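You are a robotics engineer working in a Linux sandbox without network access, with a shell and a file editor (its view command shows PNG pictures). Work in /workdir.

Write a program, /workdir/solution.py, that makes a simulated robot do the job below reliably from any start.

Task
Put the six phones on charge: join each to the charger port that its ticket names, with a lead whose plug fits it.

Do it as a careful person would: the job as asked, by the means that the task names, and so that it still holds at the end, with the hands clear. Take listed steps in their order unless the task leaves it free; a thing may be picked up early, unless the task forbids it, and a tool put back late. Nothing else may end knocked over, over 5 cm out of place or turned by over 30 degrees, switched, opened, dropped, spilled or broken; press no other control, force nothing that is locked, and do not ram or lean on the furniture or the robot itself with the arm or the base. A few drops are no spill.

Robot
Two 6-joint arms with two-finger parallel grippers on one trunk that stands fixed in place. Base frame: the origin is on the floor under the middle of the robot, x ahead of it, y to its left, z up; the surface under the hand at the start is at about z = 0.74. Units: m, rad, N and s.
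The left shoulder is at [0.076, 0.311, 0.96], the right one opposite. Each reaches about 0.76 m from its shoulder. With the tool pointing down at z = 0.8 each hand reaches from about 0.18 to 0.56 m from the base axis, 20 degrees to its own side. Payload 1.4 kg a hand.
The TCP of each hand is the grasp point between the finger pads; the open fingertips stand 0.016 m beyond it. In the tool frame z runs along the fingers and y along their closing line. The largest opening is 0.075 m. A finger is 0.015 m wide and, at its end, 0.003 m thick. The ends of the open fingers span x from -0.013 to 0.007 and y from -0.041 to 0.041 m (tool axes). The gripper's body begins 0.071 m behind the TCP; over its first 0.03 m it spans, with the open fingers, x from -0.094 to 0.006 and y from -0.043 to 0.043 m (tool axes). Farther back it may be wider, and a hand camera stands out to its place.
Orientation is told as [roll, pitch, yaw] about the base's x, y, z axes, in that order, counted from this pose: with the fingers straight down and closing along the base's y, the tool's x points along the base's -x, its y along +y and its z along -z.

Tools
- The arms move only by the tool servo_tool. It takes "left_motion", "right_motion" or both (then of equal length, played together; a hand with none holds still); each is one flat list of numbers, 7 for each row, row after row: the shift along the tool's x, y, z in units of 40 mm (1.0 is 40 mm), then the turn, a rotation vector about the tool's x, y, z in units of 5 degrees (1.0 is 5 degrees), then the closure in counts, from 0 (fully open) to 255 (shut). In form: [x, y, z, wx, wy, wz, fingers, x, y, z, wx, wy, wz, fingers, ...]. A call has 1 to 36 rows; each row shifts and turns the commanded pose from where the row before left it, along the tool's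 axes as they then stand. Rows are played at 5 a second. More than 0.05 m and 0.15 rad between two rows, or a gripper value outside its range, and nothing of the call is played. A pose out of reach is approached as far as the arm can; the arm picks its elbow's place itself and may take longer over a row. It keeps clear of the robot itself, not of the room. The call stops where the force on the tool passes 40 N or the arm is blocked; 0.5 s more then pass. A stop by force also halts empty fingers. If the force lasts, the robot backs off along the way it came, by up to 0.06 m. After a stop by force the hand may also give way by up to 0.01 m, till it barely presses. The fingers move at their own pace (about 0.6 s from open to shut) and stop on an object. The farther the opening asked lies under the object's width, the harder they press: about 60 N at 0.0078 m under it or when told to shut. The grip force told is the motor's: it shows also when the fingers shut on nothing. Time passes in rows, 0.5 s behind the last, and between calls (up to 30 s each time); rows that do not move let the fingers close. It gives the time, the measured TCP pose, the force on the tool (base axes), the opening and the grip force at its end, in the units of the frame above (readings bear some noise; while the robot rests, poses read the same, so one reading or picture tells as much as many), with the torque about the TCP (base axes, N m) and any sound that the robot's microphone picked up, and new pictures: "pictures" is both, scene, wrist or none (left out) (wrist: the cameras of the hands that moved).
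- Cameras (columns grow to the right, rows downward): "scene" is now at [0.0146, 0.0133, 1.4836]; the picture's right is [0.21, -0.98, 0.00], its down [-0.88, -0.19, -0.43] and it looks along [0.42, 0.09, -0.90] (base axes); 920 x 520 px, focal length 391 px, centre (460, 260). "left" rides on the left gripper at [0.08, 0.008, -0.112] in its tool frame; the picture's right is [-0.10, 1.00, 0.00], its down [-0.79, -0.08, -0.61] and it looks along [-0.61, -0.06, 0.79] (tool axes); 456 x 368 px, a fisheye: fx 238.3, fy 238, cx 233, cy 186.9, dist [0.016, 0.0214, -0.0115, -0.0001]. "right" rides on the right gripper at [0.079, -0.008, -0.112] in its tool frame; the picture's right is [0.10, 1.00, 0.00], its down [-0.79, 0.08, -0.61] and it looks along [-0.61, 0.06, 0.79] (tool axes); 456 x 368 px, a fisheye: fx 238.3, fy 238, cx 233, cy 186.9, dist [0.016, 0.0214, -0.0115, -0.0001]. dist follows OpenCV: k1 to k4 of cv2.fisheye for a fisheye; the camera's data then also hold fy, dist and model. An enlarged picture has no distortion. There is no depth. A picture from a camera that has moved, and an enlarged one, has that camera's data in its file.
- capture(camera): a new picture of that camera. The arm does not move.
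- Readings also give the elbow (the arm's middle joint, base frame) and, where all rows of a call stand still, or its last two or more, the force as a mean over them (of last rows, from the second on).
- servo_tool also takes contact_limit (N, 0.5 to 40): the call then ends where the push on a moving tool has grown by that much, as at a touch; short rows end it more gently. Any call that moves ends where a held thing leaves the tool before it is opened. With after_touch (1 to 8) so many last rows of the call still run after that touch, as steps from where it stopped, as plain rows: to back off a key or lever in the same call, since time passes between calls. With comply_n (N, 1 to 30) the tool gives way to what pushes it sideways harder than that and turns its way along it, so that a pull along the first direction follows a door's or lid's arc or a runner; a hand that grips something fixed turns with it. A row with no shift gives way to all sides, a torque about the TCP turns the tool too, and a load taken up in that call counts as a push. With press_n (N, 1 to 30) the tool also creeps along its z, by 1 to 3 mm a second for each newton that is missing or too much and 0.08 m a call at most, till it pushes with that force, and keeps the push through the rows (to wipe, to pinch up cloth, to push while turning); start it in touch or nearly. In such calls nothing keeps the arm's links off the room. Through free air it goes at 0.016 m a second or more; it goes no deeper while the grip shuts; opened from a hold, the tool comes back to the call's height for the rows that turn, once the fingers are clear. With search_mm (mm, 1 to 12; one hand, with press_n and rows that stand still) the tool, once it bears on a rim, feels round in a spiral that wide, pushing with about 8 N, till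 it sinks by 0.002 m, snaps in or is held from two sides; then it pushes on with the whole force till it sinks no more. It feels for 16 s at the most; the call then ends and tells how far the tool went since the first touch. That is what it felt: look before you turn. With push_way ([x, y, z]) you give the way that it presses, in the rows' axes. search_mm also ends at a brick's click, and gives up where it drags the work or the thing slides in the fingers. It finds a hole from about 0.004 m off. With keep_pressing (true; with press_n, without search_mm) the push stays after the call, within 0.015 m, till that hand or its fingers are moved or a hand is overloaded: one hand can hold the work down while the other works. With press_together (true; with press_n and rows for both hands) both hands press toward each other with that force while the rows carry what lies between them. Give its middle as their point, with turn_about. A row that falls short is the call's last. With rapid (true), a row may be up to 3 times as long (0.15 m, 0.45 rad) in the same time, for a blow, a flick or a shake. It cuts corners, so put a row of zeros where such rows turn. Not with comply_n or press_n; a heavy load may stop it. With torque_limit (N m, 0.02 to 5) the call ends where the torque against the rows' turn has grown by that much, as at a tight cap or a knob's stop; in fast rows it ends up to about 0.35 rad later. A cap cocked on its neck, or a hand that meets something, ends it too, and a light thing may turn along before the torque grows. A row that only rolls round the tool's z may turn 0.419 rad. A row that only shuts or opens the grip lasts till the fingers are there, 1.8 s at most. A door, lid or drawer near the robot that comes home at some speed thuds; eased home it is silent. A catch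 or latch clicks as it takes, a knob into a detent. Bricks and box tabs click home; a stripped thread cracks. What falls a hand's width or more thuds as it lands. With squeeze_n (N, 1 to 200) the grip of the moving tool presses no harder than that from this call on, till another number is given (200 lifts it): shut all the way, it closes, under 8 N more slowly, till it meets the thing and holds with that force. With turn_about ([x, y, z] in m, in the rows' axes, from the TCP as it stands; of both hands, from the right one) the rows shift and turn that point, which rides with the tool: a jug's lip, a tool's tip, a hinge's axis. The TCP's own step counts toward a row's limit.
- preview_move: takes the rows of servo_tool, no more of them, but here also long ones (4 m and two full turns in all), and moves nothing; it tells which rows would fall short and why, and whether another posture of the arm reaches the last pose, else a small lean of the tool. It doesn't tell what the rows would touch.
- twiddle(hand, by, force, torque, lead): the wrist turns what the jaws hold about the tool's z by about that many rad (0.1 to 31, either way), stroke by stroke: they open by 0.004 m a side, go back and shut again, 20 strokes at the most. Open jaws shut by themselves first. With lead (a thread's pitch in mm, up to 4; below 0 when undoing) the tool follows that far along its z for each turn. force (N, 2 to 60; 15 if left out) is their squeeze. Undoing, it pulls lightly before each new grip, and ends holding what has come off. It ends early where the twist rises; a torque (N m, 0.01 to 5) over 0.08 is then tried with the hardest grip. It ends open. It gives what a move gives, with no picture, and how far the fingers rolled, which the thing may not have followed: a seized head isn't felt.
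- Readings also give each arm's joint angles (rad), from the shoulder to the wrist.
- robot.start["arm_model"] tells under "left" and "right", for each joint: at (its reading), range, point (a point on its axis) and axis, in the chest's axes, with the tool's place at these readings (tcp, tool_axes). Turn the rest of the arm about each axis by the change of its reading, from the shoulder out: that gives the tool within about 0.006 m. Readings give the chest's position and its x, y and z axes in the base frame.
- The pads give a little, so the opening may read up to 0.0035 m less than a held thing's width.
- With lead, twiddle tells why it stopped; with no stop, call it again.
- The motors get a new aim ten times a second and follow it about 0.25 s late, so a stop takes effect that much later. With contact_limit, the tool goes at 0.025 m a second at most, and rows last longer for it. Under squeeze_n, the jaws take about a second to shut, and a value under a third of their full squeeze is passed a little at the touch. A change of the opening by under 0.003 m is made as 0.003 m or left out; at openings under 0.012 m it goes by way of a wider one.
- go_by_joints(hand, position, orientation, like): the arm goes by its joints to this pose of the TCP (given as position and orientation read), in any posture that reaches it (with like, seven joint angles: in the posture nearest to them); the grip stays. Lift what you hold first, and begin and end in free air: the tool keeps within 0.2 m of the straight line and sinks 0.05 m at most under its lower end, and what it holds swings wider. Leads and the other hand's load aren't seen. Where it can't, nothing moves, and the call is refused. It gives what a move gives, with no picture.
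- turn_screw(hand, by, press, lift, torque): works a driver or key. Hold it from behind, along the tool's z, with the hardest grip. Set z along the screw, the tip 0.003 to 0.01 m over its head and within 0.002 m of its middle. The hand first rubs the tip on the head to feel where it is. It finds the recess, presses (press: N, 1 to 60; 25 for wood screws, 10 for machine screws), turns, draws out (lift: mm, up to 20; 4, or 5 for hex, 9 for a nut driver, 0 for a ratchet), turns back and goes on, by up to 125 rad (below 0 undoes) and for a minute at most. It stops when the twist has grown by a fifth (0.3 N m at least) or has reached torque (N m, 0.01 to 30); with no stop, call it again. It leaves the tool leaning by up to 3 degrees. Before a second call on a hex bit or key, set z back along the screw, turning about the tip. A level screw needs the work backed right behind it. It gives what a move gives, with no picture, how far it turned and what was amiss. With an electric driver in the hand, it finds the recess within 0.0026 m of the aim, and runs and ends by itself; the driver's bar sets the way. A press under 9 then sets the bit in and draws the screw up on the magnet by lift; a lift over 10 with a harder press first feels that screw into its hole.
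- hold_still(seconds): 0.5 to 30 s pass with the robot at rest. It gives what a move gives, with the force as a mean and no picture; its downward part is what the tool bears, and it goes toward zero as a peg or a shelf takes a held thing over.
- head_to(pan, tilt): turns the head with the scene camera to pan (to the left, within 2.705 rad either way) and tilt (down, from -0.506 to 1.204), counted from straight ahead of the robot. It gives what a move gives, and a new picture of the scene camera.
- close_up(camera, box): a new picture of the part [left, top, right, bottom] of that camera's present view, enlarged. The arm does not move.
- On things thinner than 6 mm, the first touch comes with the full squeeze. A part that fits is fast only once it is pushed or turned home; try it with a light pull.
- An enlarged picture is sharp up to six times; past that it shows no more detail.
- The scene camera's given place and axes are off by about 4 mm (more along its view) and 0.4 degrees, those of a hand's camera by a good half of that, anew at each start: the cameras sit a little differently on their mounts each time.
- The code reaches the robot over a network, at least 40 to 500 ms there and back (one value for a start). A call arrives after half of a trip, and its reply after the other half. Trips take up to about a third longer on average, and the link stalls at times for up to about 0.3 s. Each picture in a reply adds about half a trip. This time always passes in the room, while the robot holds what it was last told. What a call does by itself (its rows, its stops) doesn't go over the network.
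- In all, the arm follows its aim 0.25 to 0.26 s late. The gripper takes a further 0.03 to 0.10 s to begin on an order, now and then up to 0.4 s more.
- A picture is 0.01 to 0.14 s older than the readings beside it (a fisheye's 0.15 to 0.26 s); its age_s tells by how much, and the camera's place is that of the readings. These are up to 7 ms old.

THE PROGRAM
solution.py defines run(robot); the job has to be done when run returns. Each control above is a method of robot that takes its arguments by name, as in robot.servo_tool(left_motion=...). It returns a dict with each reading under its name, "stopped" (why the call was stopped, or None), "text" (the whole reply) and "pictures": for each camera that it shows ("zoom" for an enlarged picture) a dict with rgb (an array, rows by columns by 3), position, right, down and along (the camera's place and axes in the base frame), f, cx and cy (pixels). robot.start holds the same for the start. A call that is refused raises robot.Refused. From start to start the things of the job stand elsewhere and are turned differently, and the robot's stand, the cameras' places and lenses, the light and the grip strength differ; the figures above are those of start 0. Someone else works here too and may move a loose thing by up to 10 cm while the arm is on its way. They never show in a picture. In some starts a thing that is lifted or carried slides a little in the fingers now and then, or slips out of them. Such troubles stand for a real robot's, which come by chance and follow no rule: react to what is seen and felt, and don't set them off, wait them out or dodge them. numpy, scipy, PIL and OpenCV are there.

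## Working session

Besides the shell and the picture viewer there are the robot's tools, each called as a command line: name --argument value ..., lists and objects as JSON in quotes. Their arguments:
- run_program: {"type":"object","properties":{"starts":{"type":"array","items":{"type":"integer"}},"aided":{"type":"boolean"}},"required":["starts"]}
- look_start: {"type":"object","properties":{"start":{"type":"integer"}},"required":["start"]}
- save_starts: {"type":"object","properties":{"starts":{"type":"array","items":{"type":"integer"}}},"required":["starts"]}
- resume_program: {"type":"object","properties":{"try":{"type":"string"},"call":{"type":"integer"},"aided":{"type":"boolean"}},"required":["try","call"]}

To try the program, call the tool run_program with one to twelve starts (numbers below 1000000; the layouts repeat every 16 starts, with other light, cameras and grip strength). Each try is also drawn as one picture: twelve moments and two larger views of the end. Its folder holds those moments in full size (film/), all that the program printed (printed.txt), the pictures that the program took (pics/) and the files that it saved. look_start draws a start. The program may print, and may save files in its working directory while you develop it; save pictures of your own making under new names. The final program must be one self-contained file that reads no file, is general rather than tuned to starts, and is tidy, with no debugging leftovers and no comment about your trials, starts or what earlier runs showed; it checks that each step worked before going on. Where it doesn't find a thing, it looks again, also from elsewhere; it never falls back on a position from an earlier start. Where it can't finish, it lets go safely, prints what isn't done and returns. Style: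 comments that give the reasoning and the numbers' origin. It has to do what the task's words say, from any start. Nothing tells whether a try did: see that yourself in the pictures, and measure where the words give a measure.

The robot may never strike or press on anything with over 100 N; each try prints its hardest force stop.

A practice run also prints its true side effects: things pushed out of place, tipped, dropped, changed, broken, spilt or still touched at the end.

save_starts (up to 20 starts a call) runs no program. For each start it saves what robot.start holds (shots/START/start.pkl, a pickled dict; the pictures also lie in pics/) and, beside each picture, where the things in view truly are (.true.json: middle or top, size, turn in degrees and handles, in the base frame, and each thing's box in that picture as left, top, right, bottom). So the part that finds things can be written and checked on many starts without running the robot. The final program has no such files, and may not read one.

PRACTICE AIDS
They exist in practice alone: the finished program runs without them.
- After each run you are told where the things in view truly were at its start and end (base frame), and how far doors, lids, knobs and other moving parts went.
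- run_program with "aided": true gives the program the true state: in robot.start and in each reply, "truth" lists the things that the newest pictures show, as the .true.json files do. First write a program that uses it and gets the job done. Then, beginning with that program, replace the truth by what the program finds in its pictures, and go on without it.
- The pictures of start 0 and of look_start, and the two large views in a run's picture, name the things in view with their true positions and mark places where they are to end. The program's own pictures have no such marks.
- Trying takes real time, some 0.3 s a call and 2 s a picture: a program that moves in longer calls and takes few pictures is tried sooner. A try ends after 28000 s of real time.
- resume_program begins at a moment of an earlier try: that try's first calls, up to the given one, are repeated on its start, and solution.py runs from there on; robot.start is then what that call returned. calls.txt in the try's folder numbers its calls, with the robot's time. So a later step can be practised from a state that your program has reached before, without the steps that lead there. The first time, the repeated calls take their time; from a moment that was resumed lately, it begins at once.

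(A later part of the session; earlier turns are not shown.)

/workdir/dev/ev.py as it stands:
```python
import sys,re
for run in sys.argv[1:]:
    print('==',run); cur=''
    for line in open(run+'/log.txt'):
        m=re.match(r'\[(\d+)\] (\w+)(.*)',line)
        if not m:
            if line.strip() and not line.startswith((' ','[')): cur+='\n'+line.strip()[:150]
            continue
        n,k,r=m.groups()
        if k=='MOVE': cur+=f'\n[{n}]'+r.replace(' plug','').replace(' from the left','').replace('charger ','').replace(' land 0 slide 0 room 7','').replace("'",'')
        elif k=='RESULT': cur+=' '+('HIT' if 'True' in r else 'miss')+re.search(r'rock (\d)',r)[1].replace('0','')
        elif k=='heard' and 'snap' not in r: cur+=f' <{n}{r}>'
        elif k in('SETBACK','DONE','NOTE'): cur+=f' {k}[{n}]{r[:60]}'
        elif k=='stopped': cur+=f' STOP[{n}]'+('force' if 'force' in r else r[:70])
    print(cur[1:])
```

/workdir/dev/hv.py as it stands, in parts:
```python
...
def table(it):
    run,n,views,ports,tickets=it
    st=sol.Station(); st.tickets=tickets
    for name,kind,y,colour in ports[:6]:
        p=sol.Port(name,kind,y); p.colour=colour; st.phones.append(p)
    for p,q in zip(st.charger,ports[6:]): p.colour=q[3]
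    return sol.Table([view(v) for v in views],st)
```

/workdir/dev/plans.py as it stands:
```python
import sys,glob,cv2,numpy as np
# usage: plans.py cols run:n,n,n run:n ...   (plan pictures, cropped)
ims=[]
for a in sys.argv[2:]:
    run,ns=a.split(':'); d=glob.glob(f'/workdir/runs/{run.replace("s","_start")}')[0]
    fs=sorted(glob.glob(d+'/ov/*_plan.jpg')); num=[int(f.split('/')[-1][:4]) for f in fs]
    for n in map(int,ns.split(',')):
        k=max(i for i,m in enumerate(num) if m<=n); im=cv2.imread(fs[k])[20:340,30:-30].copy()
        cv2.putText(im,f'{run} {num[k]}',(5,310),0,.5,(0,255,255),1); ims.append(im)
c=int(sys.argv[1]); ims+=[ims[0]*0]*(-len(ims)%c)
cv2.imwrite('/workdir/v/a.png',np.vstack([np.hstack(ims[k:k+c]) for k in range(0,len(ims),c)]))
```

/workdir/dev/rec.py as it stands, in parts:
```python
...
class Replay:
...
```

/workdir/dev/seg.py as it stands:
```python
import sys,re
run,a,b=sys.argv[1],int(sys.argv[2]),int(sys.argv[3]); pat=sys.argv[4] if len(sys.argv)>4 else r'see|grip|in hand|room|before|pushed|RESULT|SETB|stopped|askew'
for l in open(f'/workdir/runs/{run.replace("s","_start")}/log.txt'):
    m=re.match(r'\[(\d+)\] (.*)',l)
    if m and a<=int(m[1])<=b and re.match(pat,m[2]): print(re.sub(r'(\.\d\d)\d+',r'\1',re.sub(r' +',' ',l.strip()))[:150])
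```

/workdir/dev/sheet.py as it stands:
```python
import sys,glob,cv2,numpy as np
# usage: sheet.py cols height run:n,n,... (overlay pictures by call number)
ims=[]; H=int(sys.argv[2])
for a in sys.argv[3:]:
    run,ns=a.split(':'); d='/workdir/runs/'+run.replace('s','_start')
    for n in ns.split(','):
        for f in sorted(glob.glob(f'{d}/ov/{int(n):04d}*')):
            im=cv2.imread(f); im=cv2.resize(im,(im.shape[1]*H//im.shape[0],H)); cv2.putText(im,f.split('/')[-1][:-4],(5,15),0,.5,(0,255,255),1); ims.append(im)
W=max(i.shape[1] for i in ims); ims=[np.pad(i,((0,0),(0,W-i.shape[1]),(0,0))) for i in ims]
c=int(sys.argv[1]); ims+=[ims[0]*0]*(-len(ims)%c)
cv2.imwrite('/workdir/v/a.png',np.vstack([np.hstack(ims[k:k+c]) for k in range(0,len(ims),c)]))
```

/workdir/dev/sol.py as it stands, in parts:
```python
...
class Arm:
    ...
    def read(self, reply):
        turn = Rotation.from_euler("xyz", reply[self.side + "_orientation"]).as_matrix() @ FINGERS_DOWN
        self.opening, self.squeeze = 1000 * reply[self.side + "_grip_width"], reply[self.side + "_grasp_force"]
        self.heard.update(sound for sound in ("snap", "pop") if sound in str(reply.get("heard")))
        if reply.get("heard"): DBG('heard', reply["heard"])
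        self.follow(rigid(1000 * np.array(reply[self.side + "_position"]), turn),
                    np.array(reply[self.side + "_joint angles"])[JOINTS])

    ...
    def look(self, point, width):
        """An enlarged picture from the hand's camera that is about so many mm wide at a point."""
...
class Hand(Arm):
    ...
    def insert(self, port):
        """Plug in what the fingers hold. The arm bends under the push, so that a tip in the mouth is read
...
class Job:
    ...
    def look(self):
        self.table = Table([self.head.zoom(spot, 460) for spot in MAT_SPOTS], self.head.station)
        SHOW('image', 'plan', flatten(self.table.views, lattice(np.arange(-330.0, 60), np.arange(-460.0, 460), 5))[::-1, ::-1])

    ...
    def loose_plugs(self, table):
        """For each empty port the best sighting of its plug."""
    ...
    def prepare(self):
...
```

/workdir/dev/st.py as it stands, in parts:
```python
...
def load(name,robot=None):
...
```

```bash
cd /workdir; python3 dev/ev.py runs/054_start167 | cut -c1-170 | head -90
```

```text
== runs/054_start167
[47] white wide [-89. -11.] -32 port 1 [l, r] q1.48   HIT
[85] teal wide [-58. 165.] 23 port 2 [l] q1.50   HIT
[123] black pin [-110.  273.] 27 phone 2 [l] q1.47   STOP[148]: stopped in row 11 (left hand): the arm was blocked; the commanded po HIT3
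[158] teal small [-39. 128.] 23 phone 1 [l] q1.50   HIT
[197] white small [-102.    1.] -74 phone 4 [l, r] q1.46  HOLD0/14 HIT
[238] pink wide [-69. 135.] -48 port 6 [l] q1.16 land -12 slide 9 room 3   HIT
[276] pink small [-44. 105.] -24 phone 3 [l] q1.50 land -9 slide 0 room 5   HIT
[317] black wide [-130.  314.] 12 port 4 [l] q1.46   HIT
[353] yellow wide [ -87. -225.] -22 port 5 [r] q1.50   HIT
[388] yellow small [-100. -268.] -28 phone 5 [r] q1.50   HIT
[427] brown wide [ -69. -118.] -24 port 3 [l, r] q0.93 land -42 slide 72 room 1   HIT
[464] brown pin [-19. -68.] -47 phone 6 [l, r] q1.36 land 0 slide 0 room -26  HOLD5/12 NOTE[464] tow right [-98. -16.] [-79.  15.] -13  STOP[471]: stopped in row 1 (right
[480] brown pin [-68. -17.] -16 phone 6 [l, r] q1.29 land 0 slide 34 room -2   NOTE[480] tow right [-179.  -56.] [-62. -50.] -9  NOTE[487] tow grip 2.9 6.8 SETBACK[489] t
[496] brown wide reseat port 3 [left] miss3
[515] brown pin [-74. -12.] -9 phone 6 [l, r] q1.18 land -3 slide 30 room -2   SETBACK[532] a cord is caught on the brown pin plug
[539] brown pin [-69. -12.] -11 phone 6 [l, r] q1.29 land 0 slide 30 room 3   NOTE[539] tow right [-173. -115.] [-3. 45.] -9  NOTE[546] tow grip 2.9 4.8
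[555] brown pin [-69. -11.] -10 phone 6 [l, r] q1.27 land 0 slide 30 room 2   NOTE[555] tow right [-197.  -40.] [-28. -35.] 0  NOTE[562] tow grip 2.9 4.4 SETBACK[564] the
[571] brown pin [-68. -14.] -15 phone 6 [l, r] q1.30 land 0 slide 32 room 2   SETBACK[586] a cord is caught on the brown pin plug
[593] brown pin [-69. -15.] -15 phone 6 [l, r] q1.14 land 3 slide 31 room -1   NOTE[593] tow right [-188.   -1.] [-31. -33.] 2 DANGLE NOTE[600] tow grip 2.9 9.4 NOTE[618]
[618] brown pin [-92.  -3.] 11 phone 6 [l, r] q1.07 land 0 slide 24 room 1   <633 pop> STOP[643]: stopped in row 11 (right hand): the arm was blocked; the commanded p STO
[667] brown wide [  -8. -250.] 76 port 3 [r] q0.79 land 0 slide 0 room -27  HOLD5/-12 NOTE[667] tow right [ -79. -273.] [-30. -33.] -28  STOP[674]: stopped in row 2 (righ
[701] brown wide [ -17. -256.] 76 port 3 [r] q0.93 land 0 slide 7 room -23  HOLD5/-12 NOTE[701] tow right [ -82. -271.] [-32. -31.] -34  NOTE[708] tow grip 3.2 4.0 NOTE[7
[735] brown wide [ -23. -263.] 75 port 3 [r] q0.84 land 0 slide 26 room -16  HOLD5/-12 NOTE[735] tow right [ -36. -307.] [-80.  -1.] -2  NOTE[742] tow grip 2.2 0.3 SETBAC
[768] brown wide [ -30. -259.] 69 port 3 [r] q0.92 land 0 slide 32 room -1  HOLD5/-12 <780 pop> SETBACK[784] the brown wide plug is on its side or has slipped NOTE[795] l
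[795] yellow small [-112.   76.] 47 phone 5 [l, r] q1.40 land -42 slide 0 room 5   NOTE[804] propped 4.9 SETBACK[812] the yellow small plug is on its side or has slipped 
[841] yellow small [-115. -262.] -29 phone 5 [r] q1.15 land 12 slide 0 room 7   SETBACK[859] the yellow small plug is on its side or has slipped NOTE[879] again right (ar
[888] yellow small [-138. -297.] -25 phone 5 [r] q1.23   SETBACK[904] the yellow small plug is on its side or has slipped NOTE[924] again right (array([ -85., -276.]), -2
[933] yellow small [ -86. -280.] -21 phone 5 [r] q0.97 land 0 slide 5 room 7   NOTE[933] tow right [-109. -273.] [-45.   2.] 20  STOP[940]: stopped in row 2 (right hand):
[967] yellow small [-124. -282.] -23 phone 5 [r] q1.22   SETBACK[983] the yellow small plug is on its side or has slipped
[994] brown wide [-116.   25.] 84 port 3 [r] q1.49 land -33 slide 13 room 1   NOTE[994] tow right [-118.   -9.] [-56. -57.] 6 DANGLE STOP[1001]: stopped in row 2 (right h
[1028] yellow small [ -94. -204.] 18 phone 5 [r] q1.32   NOTE[1028] tow right [-117. -212.] [-41. -18.] 20 DANGLE NOTE[1035] tow grip 3.6 6.3 NOTE[1053] again right (arra
[1062] yellow small [-135. -227.] 17 phone 5 [r] q1.32   NOTE[1069] propped 4.3 SETBACK[1077] the yellow small plug is on its side or has slipped
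[1088] yellow small [ -90. -298.] -8 phone 5 [r] q1.18 land 0 slide 8 room 7   SETBACK[1104] the yellow small plug is on its side or has slipped NOTE[1124] again right (a
[1133] yellow small [-120. -232.] 19 phone 5 [r] q1.32   NOTE[1133] tow right [-151. -238.] [-40.  20.] 15 DANGLE STOP[1140]: stopped in row 2 (right hand): the held thin
[1167] yellow small [-151. -235.] -5 phone 5 [r] q1.30   NOTE[1174] propped 8.2 SETBACK[1182] the yellow small plug is on its side or has slipped NOTE[1202] again right (
[1211] yellow small [ -88. -226.] 0 phone 5 [r] q1.18   NOTE[1218] propped 5.4 SETBACK[1226] the yellow small plug is on its side or has slipped NOTE[1246] again left (ar
[1255] brown wide [-183.  -38.] 104 port 3 [r] q0.85 land 0 slide 16 room 7   NOTE[1262] propped 4.2 SETBACK[1270] the brown wide plug is on its side or has slipped NOTE[
[1299] brown wide [-145.   17.] 86 port 3 [r] q0.92 land 21 slide 0 room 5   SETBACK[1317] the brown wide plug is on its side or has slipped
[1328] brown wide [-118.    3.] 56 port 3 [l, r] q1.01 land 0 slide 20 room 2   NOTE[1328] tow right [-139.  -32.] [-37. -26.] 4 DANGLE STOP[1335]: stopped in row 1 (righ
[1344] brown wide [-179.  -19.] 89 port 3 [r] q1.02   SETBACK[1360] the brown wide plug is on its side or has slipped NOTE[1380] again left (array([-141.,   42.]), 59, 0.
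[1380] brown wide [-142.   40.] 71 port 3 [r] q1.35 land 0 slide 0 room 5   SETBACK[1396] the brown wide plug is on its side or has slipped NOTE[1416] again right (array(
[1425] yellow small [ -87. -303.] -14 phone 5 [r] q1.36 land 0 slide 7 room 7   NOTE[1425] tow right [-109. -293.] [-39.  22.] 20 DANGLE NOTE[1432] tow grip 2.9 7.9 NOTE[
[1459] yellow small [-119. -290.] -52 phone 5 [r] q1.28   NOTE[1466] propped 3.3 SETBACK[1474] the yellow small plug is on its side or has slipped NOTE[1494] again right 
[1503] yellow small [-122. -219.] 5 phone 5 [r] q1.21   NOTE[1510] propped 3.4 SETBACK[1517] the yellow small plug is on its side or has slipped NOTE[1537] again right (a
[1546] yellow small [-116. -300.] -31 phone 5 [r] q1.24   NOTE[1546] tow right [-136. -288.] [-41.  19.] 20 DANGLE NOTE[1553] tow grip 6.5 44.4 SETBACK[1554] the fingers 
[1579] yellow small [-117. -301.] -33 phone 5 [r] q1.27   SETBACK[1594] the yellow small plug is on its side or has slipped NOTE[1614] again right (array([-117., -213.]),
[1623] yellow small [-118. -219.] 9 phone 5 [r] q1.26   NOTE[1630] propped 8.9 SETBACK[1637] the yellow small plug is on its side or has slipped
[1648] brown wide [-117.    6.] 60 port 3 [l, r] q1.48 land -9 slide 20 room 4   NOTE[1648] tow right [-130.  -17.] [-37. -26.] 4 DANGLE STOP[1655]: stopped in row 2 (rig
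[1664] brown wide [-166.  -21.] 76 port 3 [r] q1.50 land 0 slide 5 room 7   HIT NOTE[1710] again right (array([-106., -291.]), -27, 0.89) (array([-106 NOTE[1719] again le
[1719] yellow small [-108. -297.] -29 phone 5 [r] q1.26   NOTE[1719] tow right [-146. -276.] [-39.  22.] 19 DANGLE NOTE[1726] tow grip 2.9 6.6 NOTE[1744] again right (arr
[1753] yellow small [-132. -286.] -30 phone 5 [r] q0.74 land 0 slide 0 room -1   NOTE[1753] tow right [-151. -271.] [-35.  28.] 20  NOTE[1760] tow grip 2.9 6.5 DONE[1769]
```

```bash
cd /workdir && python3 dev/plans.py 2 054s167:47,427,464,515,618,667,795,888,1255,1769
```

```text
(no output)
```

View /workdir/v/a.png

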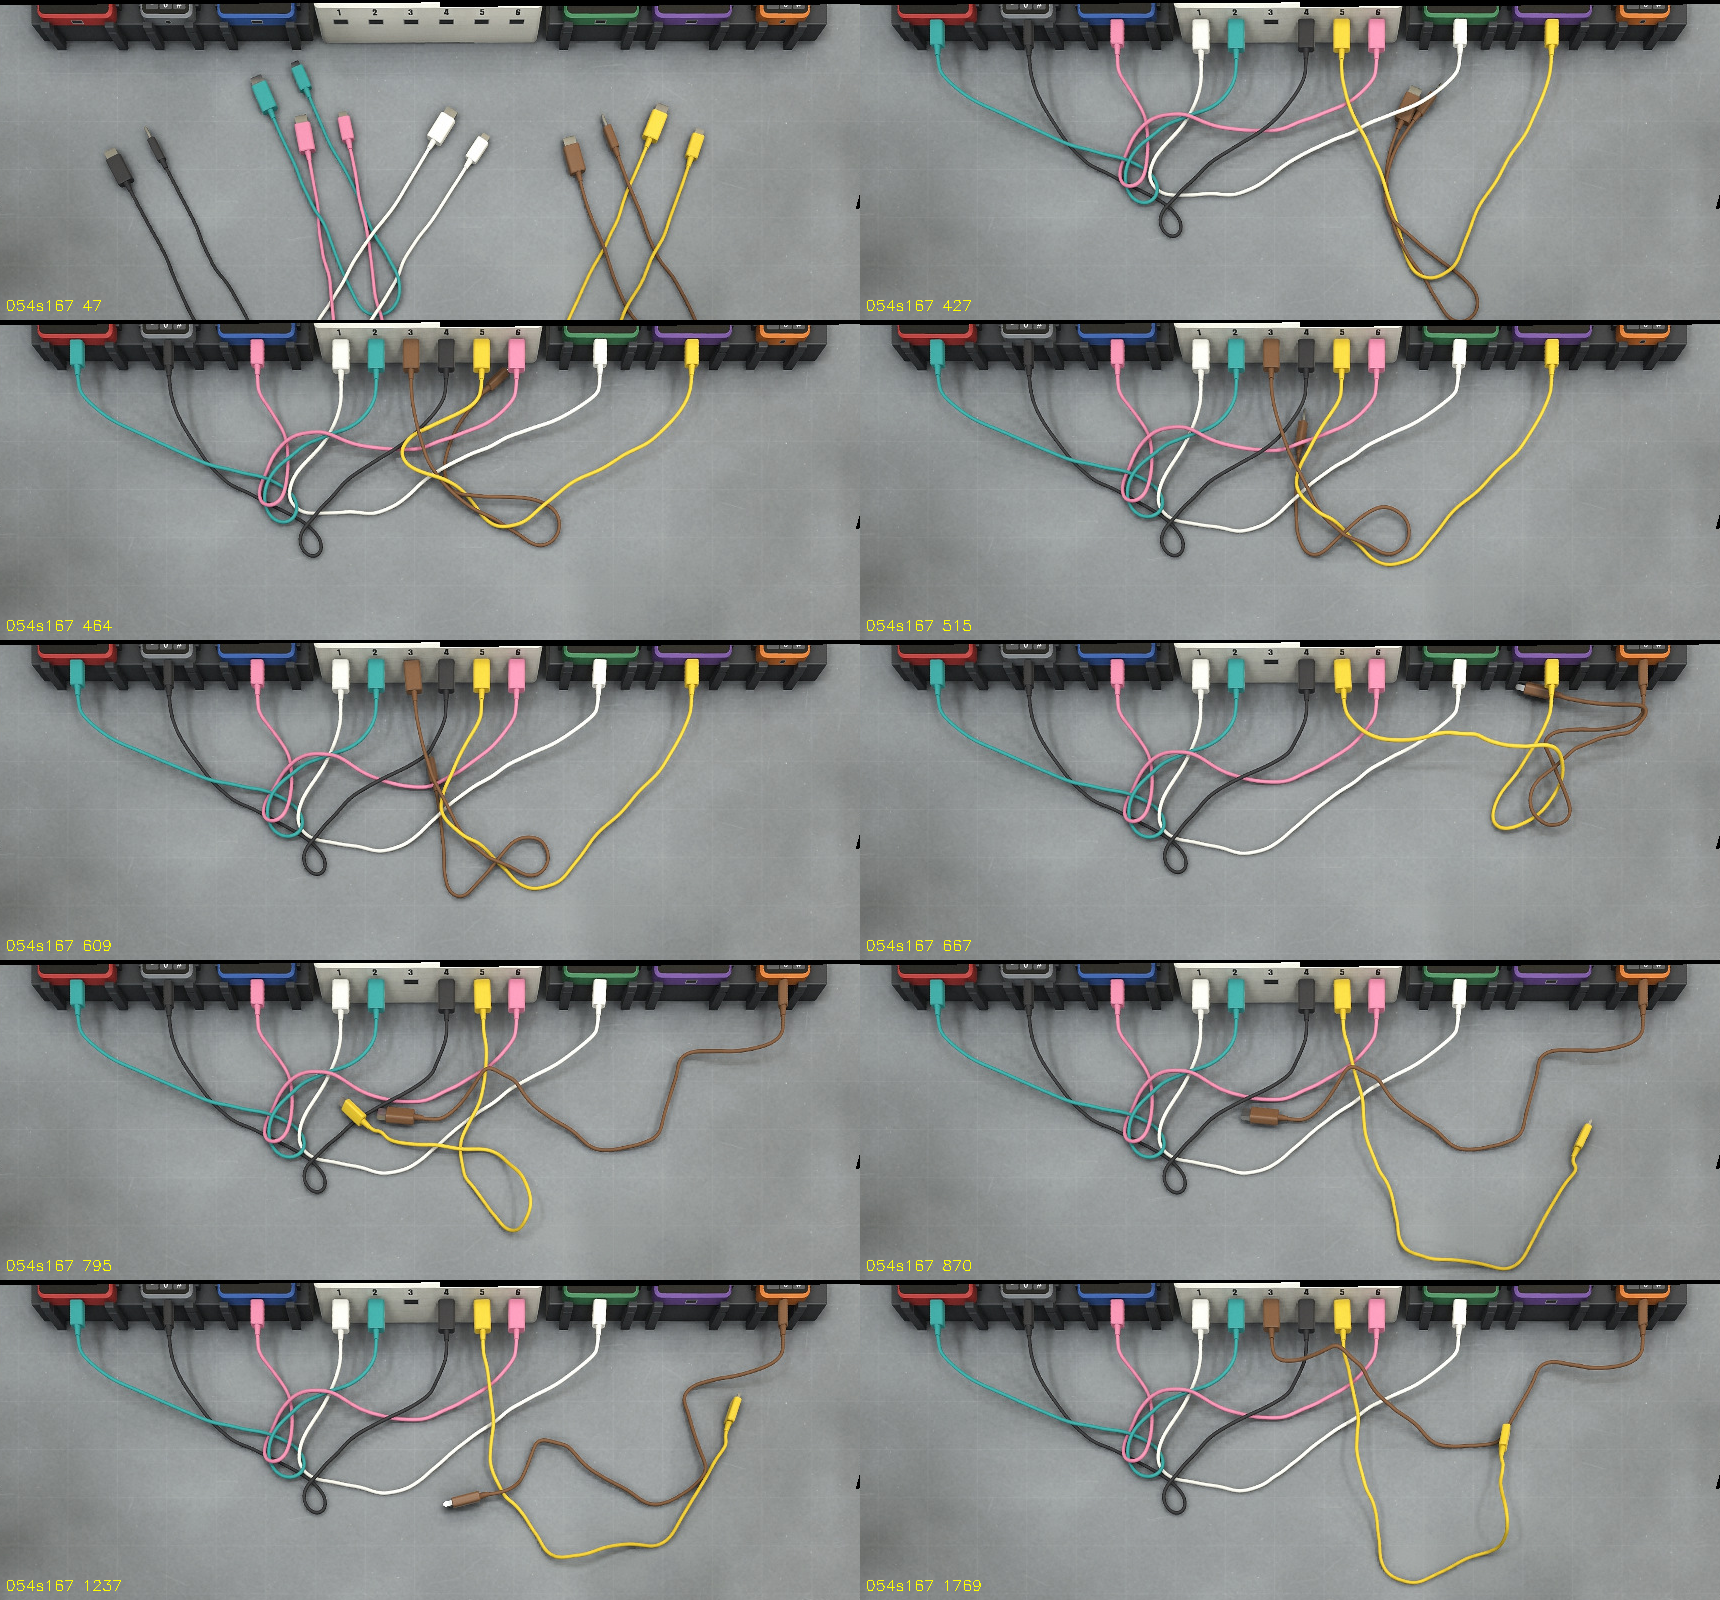

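```bash
cd /workdir && cat > dev/lay.py <<'EOF'
import sys,glob,re,collections
rows=collections.defaultdict(list)
for r in sys.argv[1:]:
    for d in glob.glob(f'/workdir/runs/{r}_start*'):
        s=int(d.split('start')[1]); L=open(d+'/log.txt').read().split('\n')
        mv=[re.search(r'MOVE (\w+) (\w+)',l).groups() for l in L if 'MOVE' in l]
        seq=[]
        for c,k in mv:
            t={'black':'k','brown':'b'}.get(c,c[0]); t=t.upper() if k=='wide' else t
            seq.append(t)
        pops=sum('pop' in l and 'heard' in l for l in L)
        rows[s%16].append(f"{r}s{s}:{len(mv)}{'*'*pops} {''.join(seq)[:22]}")
for k in sorted(rows): print(k,' | '.join(rows[k]))
EOF
python3 dev/lay.py 048 049 054
```

```text
0 049s128:12 pWBYywbPTKkt
1 048s97:13 wWYbyBPptkTKK | 048s113:12 wWYbyBPptkTK
2 049s130:12 wPpWKtTkbBYy
3 048s99:14 WBwpYybTkKtPpp | 049s131:14 WBwYyppPbTktpK | 054s163:15 WBwpYybbTkKtPpP | 054s179:26 WBwYybPTktppWppppKpppp
4 048s116:14 PtpKTTTkWBwYby | 048s100:14 PtpKTTTkWBwYby
5 048s101:16* WBwYybPtppWTpKkk | 049s133:18 WBwYybPtpppppTpKkk | 054s165:15 WBwYybPtpppTKkk
6 049s134:15 pWBbwTTkKtttPYy | 054s166:17 pkKtTWWWKBwPTTYyb
7 048s103:18* WTktwPpKYyBBBBBbwb | 048s119:15 kWwtPpKTYyBbBBB | 049s135:13 WTwkPtpKYybbB | 054s183:18* WwYybBBBBwBktPTpPK | 054s167:51** WTktwPpKYyBbbBbbbbbbBB
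8 049s136:12 pWBwPYybTktK | 054s168:12 pWBwPYybTktK
9 048s121:12 pWBwPyYbtKkT | 048s105:12 pWBwPyYbtKkT
10 049s138:12 wPpWKtTkYybB
11 049s139:12 BwWbPpTKktYy | 054s171:12 BwWbPpTKktYy
12 048s108:15 PtpTWwWkKbBBBYy | 049s140:15 PtpTWwWkKbBBBYy | 054s188:15 PtpTWwWkKbBBBYy | 054s172:15 PtpTWwWkKbBBBYy
13 049s141:13 PtpTWybBwwYKk | 054s173:14 PtpTWybBwwwYKk
14 048s110:12 wPpWybYBTtKk
15 049s143:13 wpPWBYbyTKktp | 054s175:22* wpPWBYbyTKktptttKttppp
```

```bash
cd /workdir && python3 dev/ev.py runs/054_start173 | grep -E "STOP|SETBACK|NOTE|miss" | cut -c1-400; python3 dev/ev.py runs/054_start179 | cut -c1-150 | tail -22
```

```text
[47] pink wide [-83.  50.] -12 port 6 [l, r] q1.49   miss HIT
[378] white small [-105.  -78.] 0 phone 4 [l, r] q1.37 land -36 slide 47 room 7   SETBACK[390] the fingers closed on something else than the white small p STOP[391]force
[398] white small [-110. -116.] -84 phone 4 [l, r] q1.46 land 12 slide 0 room 7  HOLD0/14 miss7 miss7 SETBACK[456] the white small plug is on its side or has slipped
[193] yellow small [-101. -264.] -25 phone 5 [r] q1.49   HIT
[233] brown pin [-119. -201.] -17 phone 6 [r] q1.46 land 21 slide 0 room 6   HIT
[269] pink wide [-117.   64.] 34 port 6 [l, r] q1.49 land -6 slide 0 room 2   HIT
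[308] teal wide [-76. 179.] -23 port 2 [l] q1.49   HIT3
[345] black pin [-44. 330.] 2 phone 2 [l] q1.48   HIT
[379] teal small [-53. 131.] 39 phone 1 [l] q1.50   HIT
[418] pink small [-111.   20.] 95 phone 3 [r] q1.49 land -15 slide 34 room 6   SETBACK[436] the arm was held back
[443] pink small [-116.   22.] 98 phone 3 [r] q1.38 land -12 slide 29 room 7   NOTE[443] tow right [-112.   -2.] [-13. -43.] -7  STOP[450]: stopped in
[459] white wide reseat port 1 [left] miss3
[478] pink small [-102.   18.] 90 phone 3 [l, r] q1.38 land -12 slide 35 room 3  HOLD0/-28 SETBACK[496] the arm was held back
[503] pink small [-103.   21.] 77 phone 3 [l, r] q1.26 land 0 slide 21 room 5  HOLD0/-14 NOTE[503] tow right [-191. -159.] [-3. 45.] -12  NOTE[510] to
[519] pink small [-106.   24.] 81 phone 3 [l, r] q1.25 land -12 slide 30 room 7  HOLD0/-28 NOTE[519] tow right [-181. -137.] [-4. 45.] -9  NOTE[526] t
[535] pink small [-109.   26.] 82 phone 3 [l, r] q1.26 land 0 slide 0 room -2  HOLD0/-14 SETBACK[552] a cord is caught on the pink small plug
[559] black wide [-47. 372.] 2 port 4 [l] q1.46   HIT
[595] pink small [-114.   27.] 76 phone 3 [l, r] q1.26 land -12 slide 32 room 5  HOLD0/-14 NOTE[595] tow right [-137.  -54.] [-29.  34.] -7 DANGLE NOT
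[611] pink small [-149.   40.] 76 phone 3 [l, r] q1.50 land 0 slide 0 room -2  HOLD0/-14 NOTE[611] tow right [-161.  -15.] [-76.  24.] 7  NOTE[618] to
[627] pink small [-217.   51.] 99 phone 3 [r] q1.49   NOTE[627] tow right [-212.   27.] [ -8. -44.] -5  NOTE[634] tow grip 2.9 4.5
[643] pink small [-239.   19.] 102 phone 3 [r] q1.49   NOTE[643] tow right [-233.   -8.] [ 54. -59.] -12 DANGLE NOTE[650] tow grip 2.9 4.7 NOTE[668] a
[668] pink small [-162.  -15.] 67 phone 3 [l, r] q1.26 land -24 slide 0 room 7  HOLD0/-14 NOTE[668] tow right [-183.  -43.] [-36. -27.] 5  NOTE[675] t
[693] pink small [-176.  -31.] 74 phone 3 [l, r] q1.33 land 0 slide 0 room -2  HOLD0/-28 NOTE[700] propped 13.8 SETBACK[702] the fingers closed on som
[719] pink small [-168.  -35.] 51 phone 3 [l, r] q1.19 land 21 slide 0 room 7   NOTE[728] propped 13.3 miss miss miss SETBACK[793] the pink small plug
[804] pink small [-160.  226.] 16 phone 3 [l] q1.42 land 0 slide 0 room 1   miss miss HIT DONE[882] 12
```

```bash
cd /workdir && python3 dev/seg.py 054s173 378 398 '.' | cut -c1-260 | head -30; grep -n "white wide" runs/054_start179/log.txt | grep "at charger" | cut -c1-100 | tail -22 | awk '{print $1,$(NF-4),$(NF-2),$NF}' | tr '\n' ';'; grep -E "heard" runs/054_start179/log.txt | cut -c1-60 | tail -8
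```

```text
[378] at charger port 6 pink wide plug 1.00 x 0.4 a -0.0
[378] at phone 1 from the left teal small plug 1.00 x 0.7 a 0.9
[378] at phone 3 from the left pink small plug 1.00 x 0.3 a 0.6
[378] at charger port 2 teal wide plug 1.00 x 0.5 a 0.2
[378] at charger port 1 white wide plug 1.00 x 0.3 a 0.2
[378] at phone 5 from the left yellow small plug 0.99 x 0.5 a -0.6
[378] at phone 6 from the left brown pin plug 0.70 x 0.6 a -0.5
[378] at charger port 3 brown wide plug 1.00 x 0.3 a 0.9
[378] plan 4.0
[378] MOVE white small plug [-105. -78.] 0 phone 4 from the left ['l', 'r'] q1.37 land -36 slide 47 room 7
[381] locate right at [-147. -77. 51.] n 129 share 0.91 d [ 0.14 -0.48 -0.11] [-0.03 -0.05 -0.15] sig [1.12 1.21 1.16]
[382] see white small plug share 0.86 [-2.03 -0.23 -0.06 -0.66 0.87 -0.21] first 0.86
[384] see white small plug share 0.87 [-0.38 0.27 0.11 -0.06 0.14 0.14] first 0.87
[387] see white small plug share 0.85 [ 7.3 -7.68 1.46 0.47 1.49 -9.39] first 0.85
[389] down [ 3.69 1.59 -0.57 -0.22 0.62 -0.34] z -1.37
[390] grip 0.0
[390] SETBACK the fingers closed on something else than the white small plug
[391] stopped: stopped in row 1 (right hand): the force on the tool passed its limit at 56 N (the readings are from after the stop); the commanded pos
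[398] at charger port 6 pink wide plug 1.00 x 0.3 a -0.1
[398] at phone 1 from the left teal small plug 1.00 x 0.7 a 0.9
[398] at phone 3 from the left pink small plug 1.00 x 0.3 a 0.6
[398] at charger port 2 teal wide plug 1.00 x 0.4 a 0.1
[398] at charger port 1 white wide plug 1.00 x 0.3 a 0.2
[398] at phone 5 from the left yellow small plug 0.99 x 0.5 a -0.6
[398] at phone 6 from the left brown pin plug 0.70 x 0.5 a -0.6
[398] at charger port 3 brown wide plug 1.00 x 0.3 a 0.6
[398] plan 2.5
[398] MOVE white small plug [-110. -116.] -84 phone 4 from the left ['l', 'r'] q1.46 land 12 slide 0 room 7 HOLD0/14
176:[269] 1.00 0.3 0.3;206:[308] 1.00 0.2 0.4;236:[345] 1.00 0.2 0.3;264:[379] 1.00 0.2 0.3;298:[418] 1.00 0.2 0.4;319:[443] 1.00 -0.2 0.5;337:[459] 1.00 -1.0 10.0;347:[459] reseat port ['left'];354:[478] 1.00 0.3 -0.0;375:[503] 1.00 -0.5 1.3;391:[519] 1.00 -0.5 1.3;407:[535] 1.00 -0.5 1.4;429:[559] 1.00 -0.5 0.9;461:[595] 1.00 -0.5 0.9;478:[611] 1.00 -0.5 0.6;496:[627] 1.00 -0.5 8.6;513:[643] 1.00 -0.8 7.7;530:[659] 1.00 -0.9 7.5;549:[684] 1.00 -0.9 7.4;571:[710] 1.00 -0.9 7.4;648:[804] 1.00 -1.3 6.2;717:[882] 1.00 -1.3 5.6;[223] heard snap
[259] heard snap
[298] heard snap
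[335] heard snap
[369] heard snap
[408] heard snap
[585] heard snap
[872] heard snap
```

```bash
cd /workdir && python3 dev/plans.py 2 054s179:47,269,418,882 054s173:378,398
```

```text
(no output)
```

View /workdir/v/a.png

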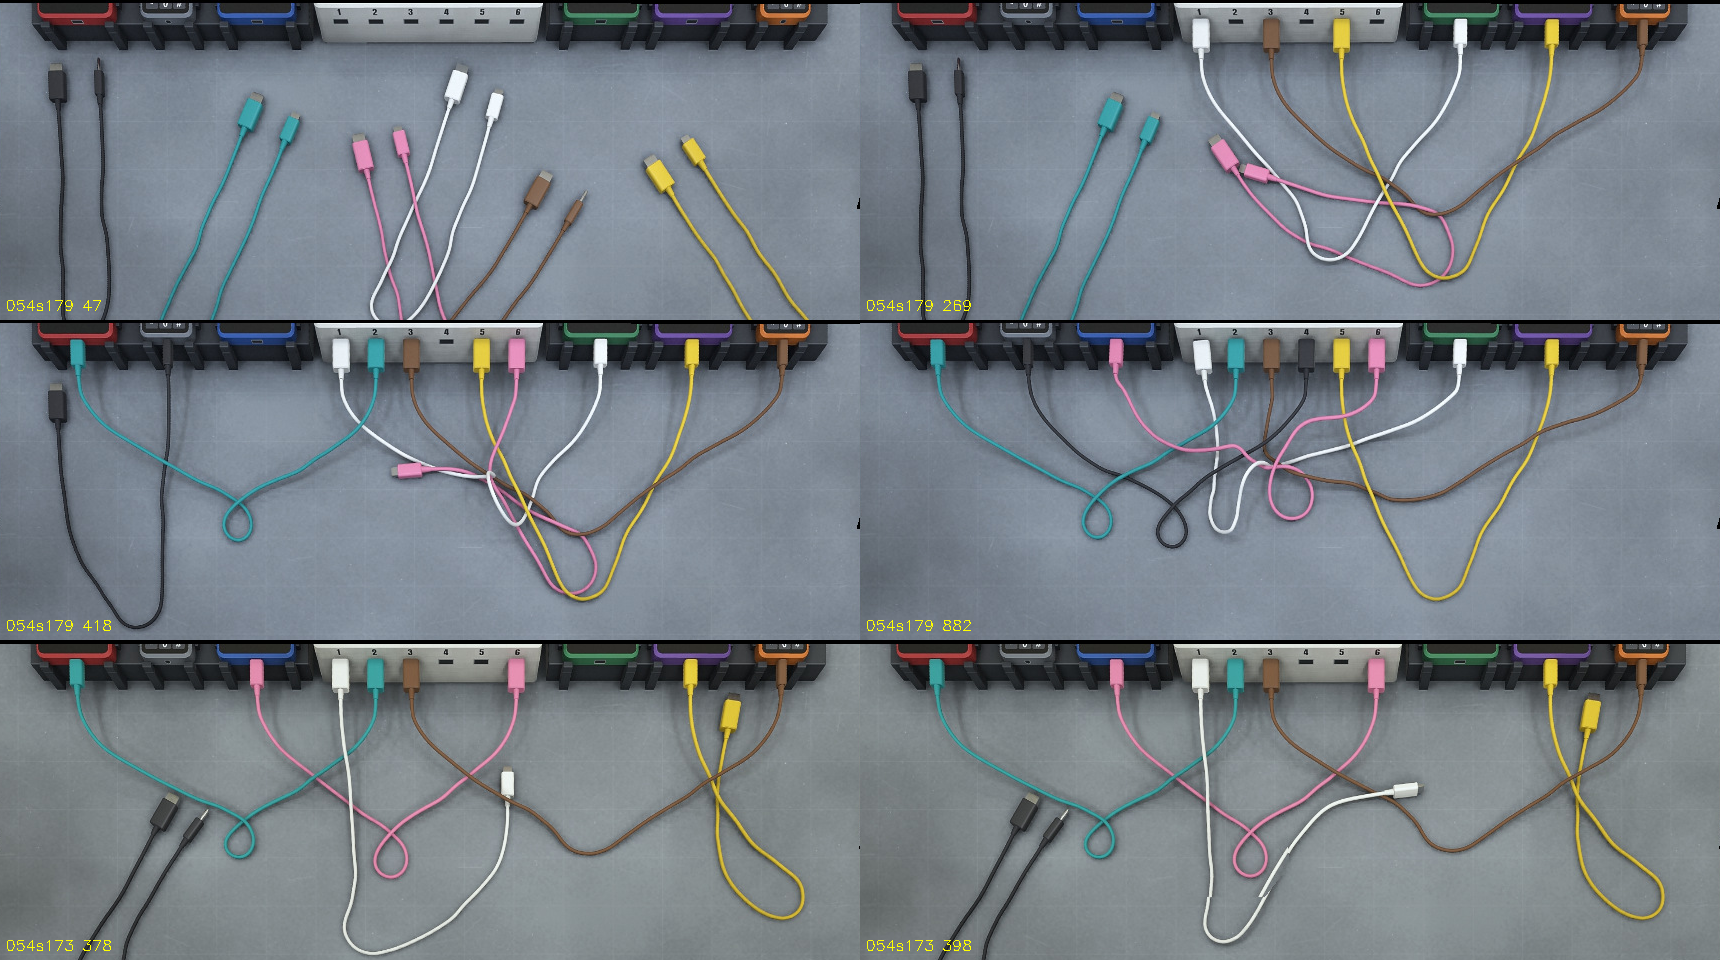

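```bash
cd /workdir && cat dev/calls.py | head -20; python3 dev/calls.py 054s173 386 394 2>&1 | cut -c1-330; grep -h "force on the tool passed" runs/04[3-9]*/log.txt runs/05*/log.txt | cut -c1-110; grep -l "force on the tool passed" runs/04[3-9]*/log.txt runs/05*/log.txt; python3 dev/sheet.py 3 330 054s173:382,384,387
```

```text
import sys,pickle; sys.path.insert(0,'/workdir/dev')
import numpy as np
run='/workdir/runs/'+sys.argv[1].replace('s','_start'); side=sys.argv[2]; a,b=map(int,sys.argv[3:5])
with open(run+'/rec.pkl','rb') as f:
    for n in range(b+1):
        name,kw,r=pickle.load(f)
        if n>=a and name!='close_up': print(n,name[:5],len(kw.get(side+'_motion',[]))//7,kw.get('squeeze_n',''),'t%.1f'%r['time'],(np.array(r[side+'_position'])*1000-[545,20,740]).round(),'w%.1f'%(r[side+'_grip_width']*1000),'g',r[side+'_grasp_force'],r.get('heard') or '',(r['stopped'] or '')[:60])
Traceback (most recent call last):
  File "/workdir/dev/calls.py", line 3, in <module>
    run='/workdir/runs/'+sys.argv[1].replace('s','_start'); side=sys.argv[2]; a,b=map(int,sys.argv[3:5])
                                                                              ^^^
ValueError: not enough values to unpack (expected 2, got 1)
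[455] stopped: stopped in row 1 (right hand): the force on the tool passed its limit at 40 N (the readings are
[391] stopped: stopped in row 1 (right hand): the force on the tool passed its limit at 56 N (the readings are
runs/048_start103/log.txt
runs/054_start173/log.txt
```

View /workdir/v/a.png

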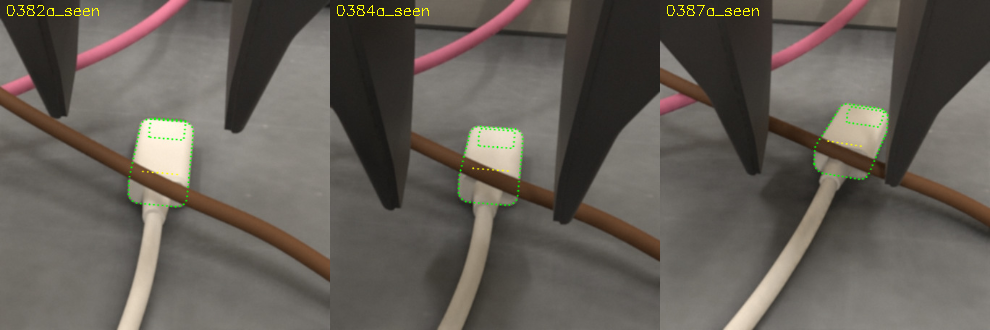

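```bash
cd /workdir && python3 - <<'EOF'
import pickle,numpy as np
for run,a,b in (('054_start173',386,393),('048_start103',450,457)):
    with open(f'runs/{run}/rec.pkl','rb') as f:
        for n in range(b+1):
            name,kw,r=pickle.load(f)
            if n>=a and name!='close_up':
                m=np.array(kw.get('right_motion',[0]*7)).reshape(-1,7)
                print(n,name[:5],len(m),'cl',m[-1,6].round(),'t%.1f'%r['time'],(np.array(r['right_position'])*1000-[545,20,740]).round(1),'w%.1f'%(r['right_grip_width']*1000),'g',r['right_grasp_force'],'F',r['right_force'],r.get('heard') or '',(r['stopped'] or '')[:300])
EOF
python3 dev/seg.py 048s103 443 457 'MOVE|NOTE|SETB|grip|down' | cut -c1-150
```

```text
386 servo 12 cl 166.0 t595.7 [-121.5  -82.    19. ] w25.6 g 0.0 F [-3.8, -2.0, 1.6]  
388 servo 5 cl 166.0 t597.6 [-113.5  -84.    15.1] w25.6 g 0.0 F [-5.2, -2.1, 2.4]  
389 servo 3 cl 166.0 t598.9 [-113.8  -84.2   14.6] w25.6 g 0.2 F [-0.6, 1.1, 4.6]  
390 servo 2 cl 255.0 t600.6 [-112.4  -88.    15.2] w0.0 g 45.3 F [-2.5, -0.8, 4.9]  
391 servo 2 cl 235.0 t601.5 [-112.3  -87.3   15.6] w11.5 g 0.1 F [-0.5, 0.8, 2.0]  stopped in row 1 (right hand): the force on the tool passed its limit at 56 N (the readings are from after the stop); the commanded pose is now the measured one
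392 servo 2 cl 235.0 t602.6 [-113.1  -81.6  102.7] w5.3 g 0.1 F [-0.3, -1.3, 0.9]  
393 servo 2 cl 119.0 t603.9 [-121.4  -88.   102.2] w40.1 g 0.0 F [-0.5, -1.4, -1.3]  
450 servo 21 cl 194.0 t758.8 [-265.6 -157.5   58.7] w17.8 g 0.1 F [0.2, -2.5, 1.6]  
452 servo 7 cl 194.0 t761.5 [-265.6 -157.1   35.7] w17.8 g 0.0 F [1.0, -2.2, 3.2]  
453 servo 5 cl 194.0 t763.3 [-268.4 -158.2   24.5] w17.8 g 0.0 F [-3.7, -4.7, 16.7]  
454 servo 3 cl 194.0 t764.7 [-268.3 -158.4   24.3] w17.8 g 0.0 F [-6.8, -6.7, 17.4]  
455 servo 2 cl 248.0 t765.8 [-267.8 -158.1   25.1] w7.4 g 0.0 F [-2.6, -1.5, 6.8]  stopped in row 1 (right hand): the force on the tool passed its limit at 40 N (the readings are from after the stop); the commanded pose is now the measured one
456 servo 2 cl 194.0 t767.2 [-270.6 -155.7   25.3] w18.0 g 0.1 F [-2.1, -1.0, 5.9]  
457 servo 2 cl 194.0 t768.4 [-262.5 -147.2  122.5] w18.0 g 0.0 F [0.4, -1.9, -0.9]  
[448] MOVE brown wide plug [ -55. -114.] -9 charger port 3 ['l', 'r'] q1.01 land -3 slide 0 room -1
[448] NOTE tow right [-254. -165.] [-8. 44.] -14
[454] down [ 5.8 0.58 -2.44 -0.14 1.21 0.11] z -0.84
[455] NOTE tow grip 7.4 0.0
[456] SETBACK the fingers did not close on one cord
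```

```bash
cd /workdir && cat dev/st.py dev/dump.py | head -70; grep -n "SHAPES = " -A4 src/d_plugs.py; grep -n "def ramp" -A3 src/*.py; ls dev/*.py | tr '\n' ' '
```

```text
"""Load a saved job state into the current module."""
import sys,pickle; sys.path.insert(0,'/workdir/dev')
import sol, numpy as np
def load(name,robot=None):
    class U(pickle.Unpickler):
        def find_class(s,m,n): return super().find_class('sol' if m.startswith('old') else m,n)
        def persistent_load(s,i): return robot if i=='robot' else None
    job=U(open(f'/workdir/dev/states/{name}.pkl','rb')).load()
    if not hasattr(job,'looped'): job.looped={c:ends[0].place[1]>0 for c,ends in job.leads.items()}
    job.__dict__.setdefault('nudges',sol.Counter()); job.mishaps=(sol.Setback,getattr(robot,'Refused',sol.Setback))
    for h in job.hands: h.__dict__.setdefault('leaning',1)
    return job
def seen(name):
    """The job with the table as the next look showed it."""
    import rec
    run,n=name.split('_'); R=rec.Replay('/workdir/runs/'+run.replace('s','_start')); R.n=int(n)
    job=load(name,R); job.look(); job.check_ports(); return job
"""usage: dump.py module run...  Replays runs; saves the job's state before each look and what each look showed."""
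import sys,pickle,importlib,os; sys.path.insert(0,'/workdir/dev')
import numpy as np, rec
M=importlib.import_module(sys.argv[1]); M.DBG=lambda *a:None; M.SHOW=lambda *a:None
class P(pickle.Pickler):
    def persistent_id(s,o):
        if isinstance(o,rec.Replay): return 'robot'
        if isinstance(o,M.Table): return 'none'
for run in sys.argv[2:]:
    R=rec.Replay(run); name=os.path.basename(run).replace('_start','s'); steps=[]
    class Job(M.Job): pass
    job=M.Job(R); faces=[]
    def hook(view,mat,colour,face,hidden,_f=M.__dict__.setdefault('_sa',M.strange_area)):
        a=_f(view,mat,colour,face,hidden); shown=view.cover([face])>view.cover(hidden)
        if shown.any():
            r,c=np.nonzero(shown); box=(slice(max(r.min()-25,0),r.max()+25),slice(max(c.min()-25,0),c.max()+25))
            faces.append(dict(n=R.n,rgb=view.rgb[box].astype(np.uint8),mat=mat,colour=colour,shown=shown[box],scale=view.f/np.linalg.norm(face.mean(0)-view.pose[:3,3]),area=a))
        return a
    M.strange_area=hook; devs=[]
    def move(self,*goals,_f=M.__dict__.setdefault('_mv',M.Arm.move),**kw):
        fr=sys._getframe(1); before=self.pose
        try: _f(self,*goals,**kw)
        finally: devs.append((R.n,fr.f_code.co_name,fr.f_lineno,kw.get('hold',3),self.side,self.pose[:3,3]-goals[-1][:3,3],M.as_six(M.inverse(goals[-1])@self.pose)[3:],goals[-1][:3,3]-before[:3,3],goals[-1][:3,3]))
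    M.Arm.move=move
    def look(self,_f=M.__dict__.setdefault('_lk',M.Job.look)):
        if sys._getframe(1).f_code.co_name=='work':
            keep=job.head.overview.rgb; job.head.overview.rgb=None
            with open(f'dev/states/{name}_{R.n}.pkl','wb') as f: P(f).dump(job)
            job.head.overview.rgb=keep
        _f(self)
    def next_port(self,plugs,_f=M.__dict__.setdefault('_np',M.Job.next_port)):
        port=_f(self,plugs)
        steps.append(dict(n=R.n-4,filled={p.name:p.colour for p in job.head.station.filled()},leads={c:[(p.name,p.kind,p.place[1]) for p in ps] for c,ps in job.leads.items()},cords={c:p.astype(np.float32) for c,p in job.table.cords.items()},chosen=port.name,
            plugs={port.name:(p.colour,p.kind,p.pose.copy(),p.quality) for port,p in plugs.items()}))
        return port
    M.Job.look=look; M.Job.next_port=next_port
    try:
        job.prepare(); job.work()
    except SystemExit as e: print(name,e)
    pickle.dump(faces,open(f'dev/states/{name}_faces.pkl','wb'))
    pickle.dump(devs,open(f'dev/states/{name}_devs.pkl','wb'))
    pickle.dump(steps,open(f'dev/states/{name}_steps.pkl','wb')); print(name,len(steps),R.n,flush=True)
32:SHAPES = {  # measured from pictures
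33-    "wide": Shape(28.0, 16.0, 9.0, 9.0, 12.0, 4.8),
34-    "small": Shape(24.0, 12.1, 7.7, 6.0, 8.0, 2.6),
35-    "pin": Shape(24.0, 8.4, 8.5, 14.0, 3.0, 3.0),
36-}
src/d_plugs.py:46:def ramp(value, low, high):
src/d_plugs.py-47-    return np.clip((value - low) / (high - low), 0, 1)
src/d_plugs.py-48-
src/d_plugs.py-49-
dev/att.py dev/ba.py dev/ba0.py dev/ba2.py dev/ba3.py dev/build.py dev/calls.py dev/dbg.py dev/dump.py dev/ed.py dev/ends.py dev/ev.py dev/ev2.py dev/exp.py dev/final.py dev/final_034.py dev/final_053.py dev/final_out.py dev/first.py dev/foreign.py dev/geo.py dev/half.py dev/helds.py dev/hv.py dev/hyb.py dev/kfit.py dev/kfit2.py dev/lay.py dev/mont.py dev/old.py dev/old36.py dev/old42.py dev/old43.py dev/order.py dev/plans.py dev/plot.py dev/rec.py dev/replay.py dev/resume.py dev/seg.py dev/sheet.py dev/sol.py dev/sol025.py dev/sol032.py dev/sol033b.py dev/st.py dev/steps.py dev/t1.py dev/t10.py dev/t11.py dev/t12.py dev/t13.py dev/t14.py dev/t15.py dev/t16.py dev/t17.py dev/t18.py dev/t19.py dev/t2.py dev/t20.py dev/t21.py dev/t22.py dev/t23.py dev/t24.py dev/t25.py dev/t26.py dev/t3.py dev/t4.py dev/t5.py dev/t6.py dev/t7.py dev/t8.py dev/t9.py dev/tick.py dev/wrapper.py 
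```

```bash
cd /workdir && cat > dev/firsts.py <<'EOF'
"""Caches each layout's job state at its first plan."""
import sys,pickle; sys.path.insert(0,'/workdir/dev')
import sol as M, rec
M.DBG=M.SHOW=lambda *a:None
class P(pickle.Pickler):
    def persistent_id(s,o):
        if isinstance(o,rec.Replay): return 'robot'
for run in sys.argv[1:]:
    R=rec.Replay('/workdir/runs/'+run.replace('s','_start')); job=M.Job(R); job.mishaps=None
    job.prepare(); job.look(); job.plugs=job.loose_plugs(job.table); job.head.overview.rgb=None
    for v in job.table.views: v.rgb=None
    for h in job.hands: h.lens=None
    P(open(f'dev/states/first{int(run.split("s")[1])%16}.pkl','wb')).dump(job); print(run,end=' ',flush=True)
EOF
(python3 dev/firsts.py 049s128 048s113 049s130 054s163 048s116 054s165 054s166 054s167 & python3 dev/firsts.py 054s168 048s121 049s138 054s171 054s172 054s173 048s110 054s175; wait) 2>&1 | tail -5
python3 dev/plans.py 4 049s128:50 048s113:50 049s130:50 054s163:50 048s116:50 054s165:50 054s166:50 054s167:50 054s168:50 048s121:50 049s138:50 054s171:50 054s172:50 054s173:50 048s110:50 054s175:50; python3 -c "
import cv2; im=cv2.imread('v/a.png'); cv2.imwrite('v/a.png',cv2.resize(im,None,fx=.55,fy=.55,interpolation=cv2.INTER_AREA))"
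```

```text
054s168 049s128 048s121 048s113 049s138 049s130 054s163 054s171 048s116 054s172 054s165 054s173 054s166 048s110 054s167 054s175 
```

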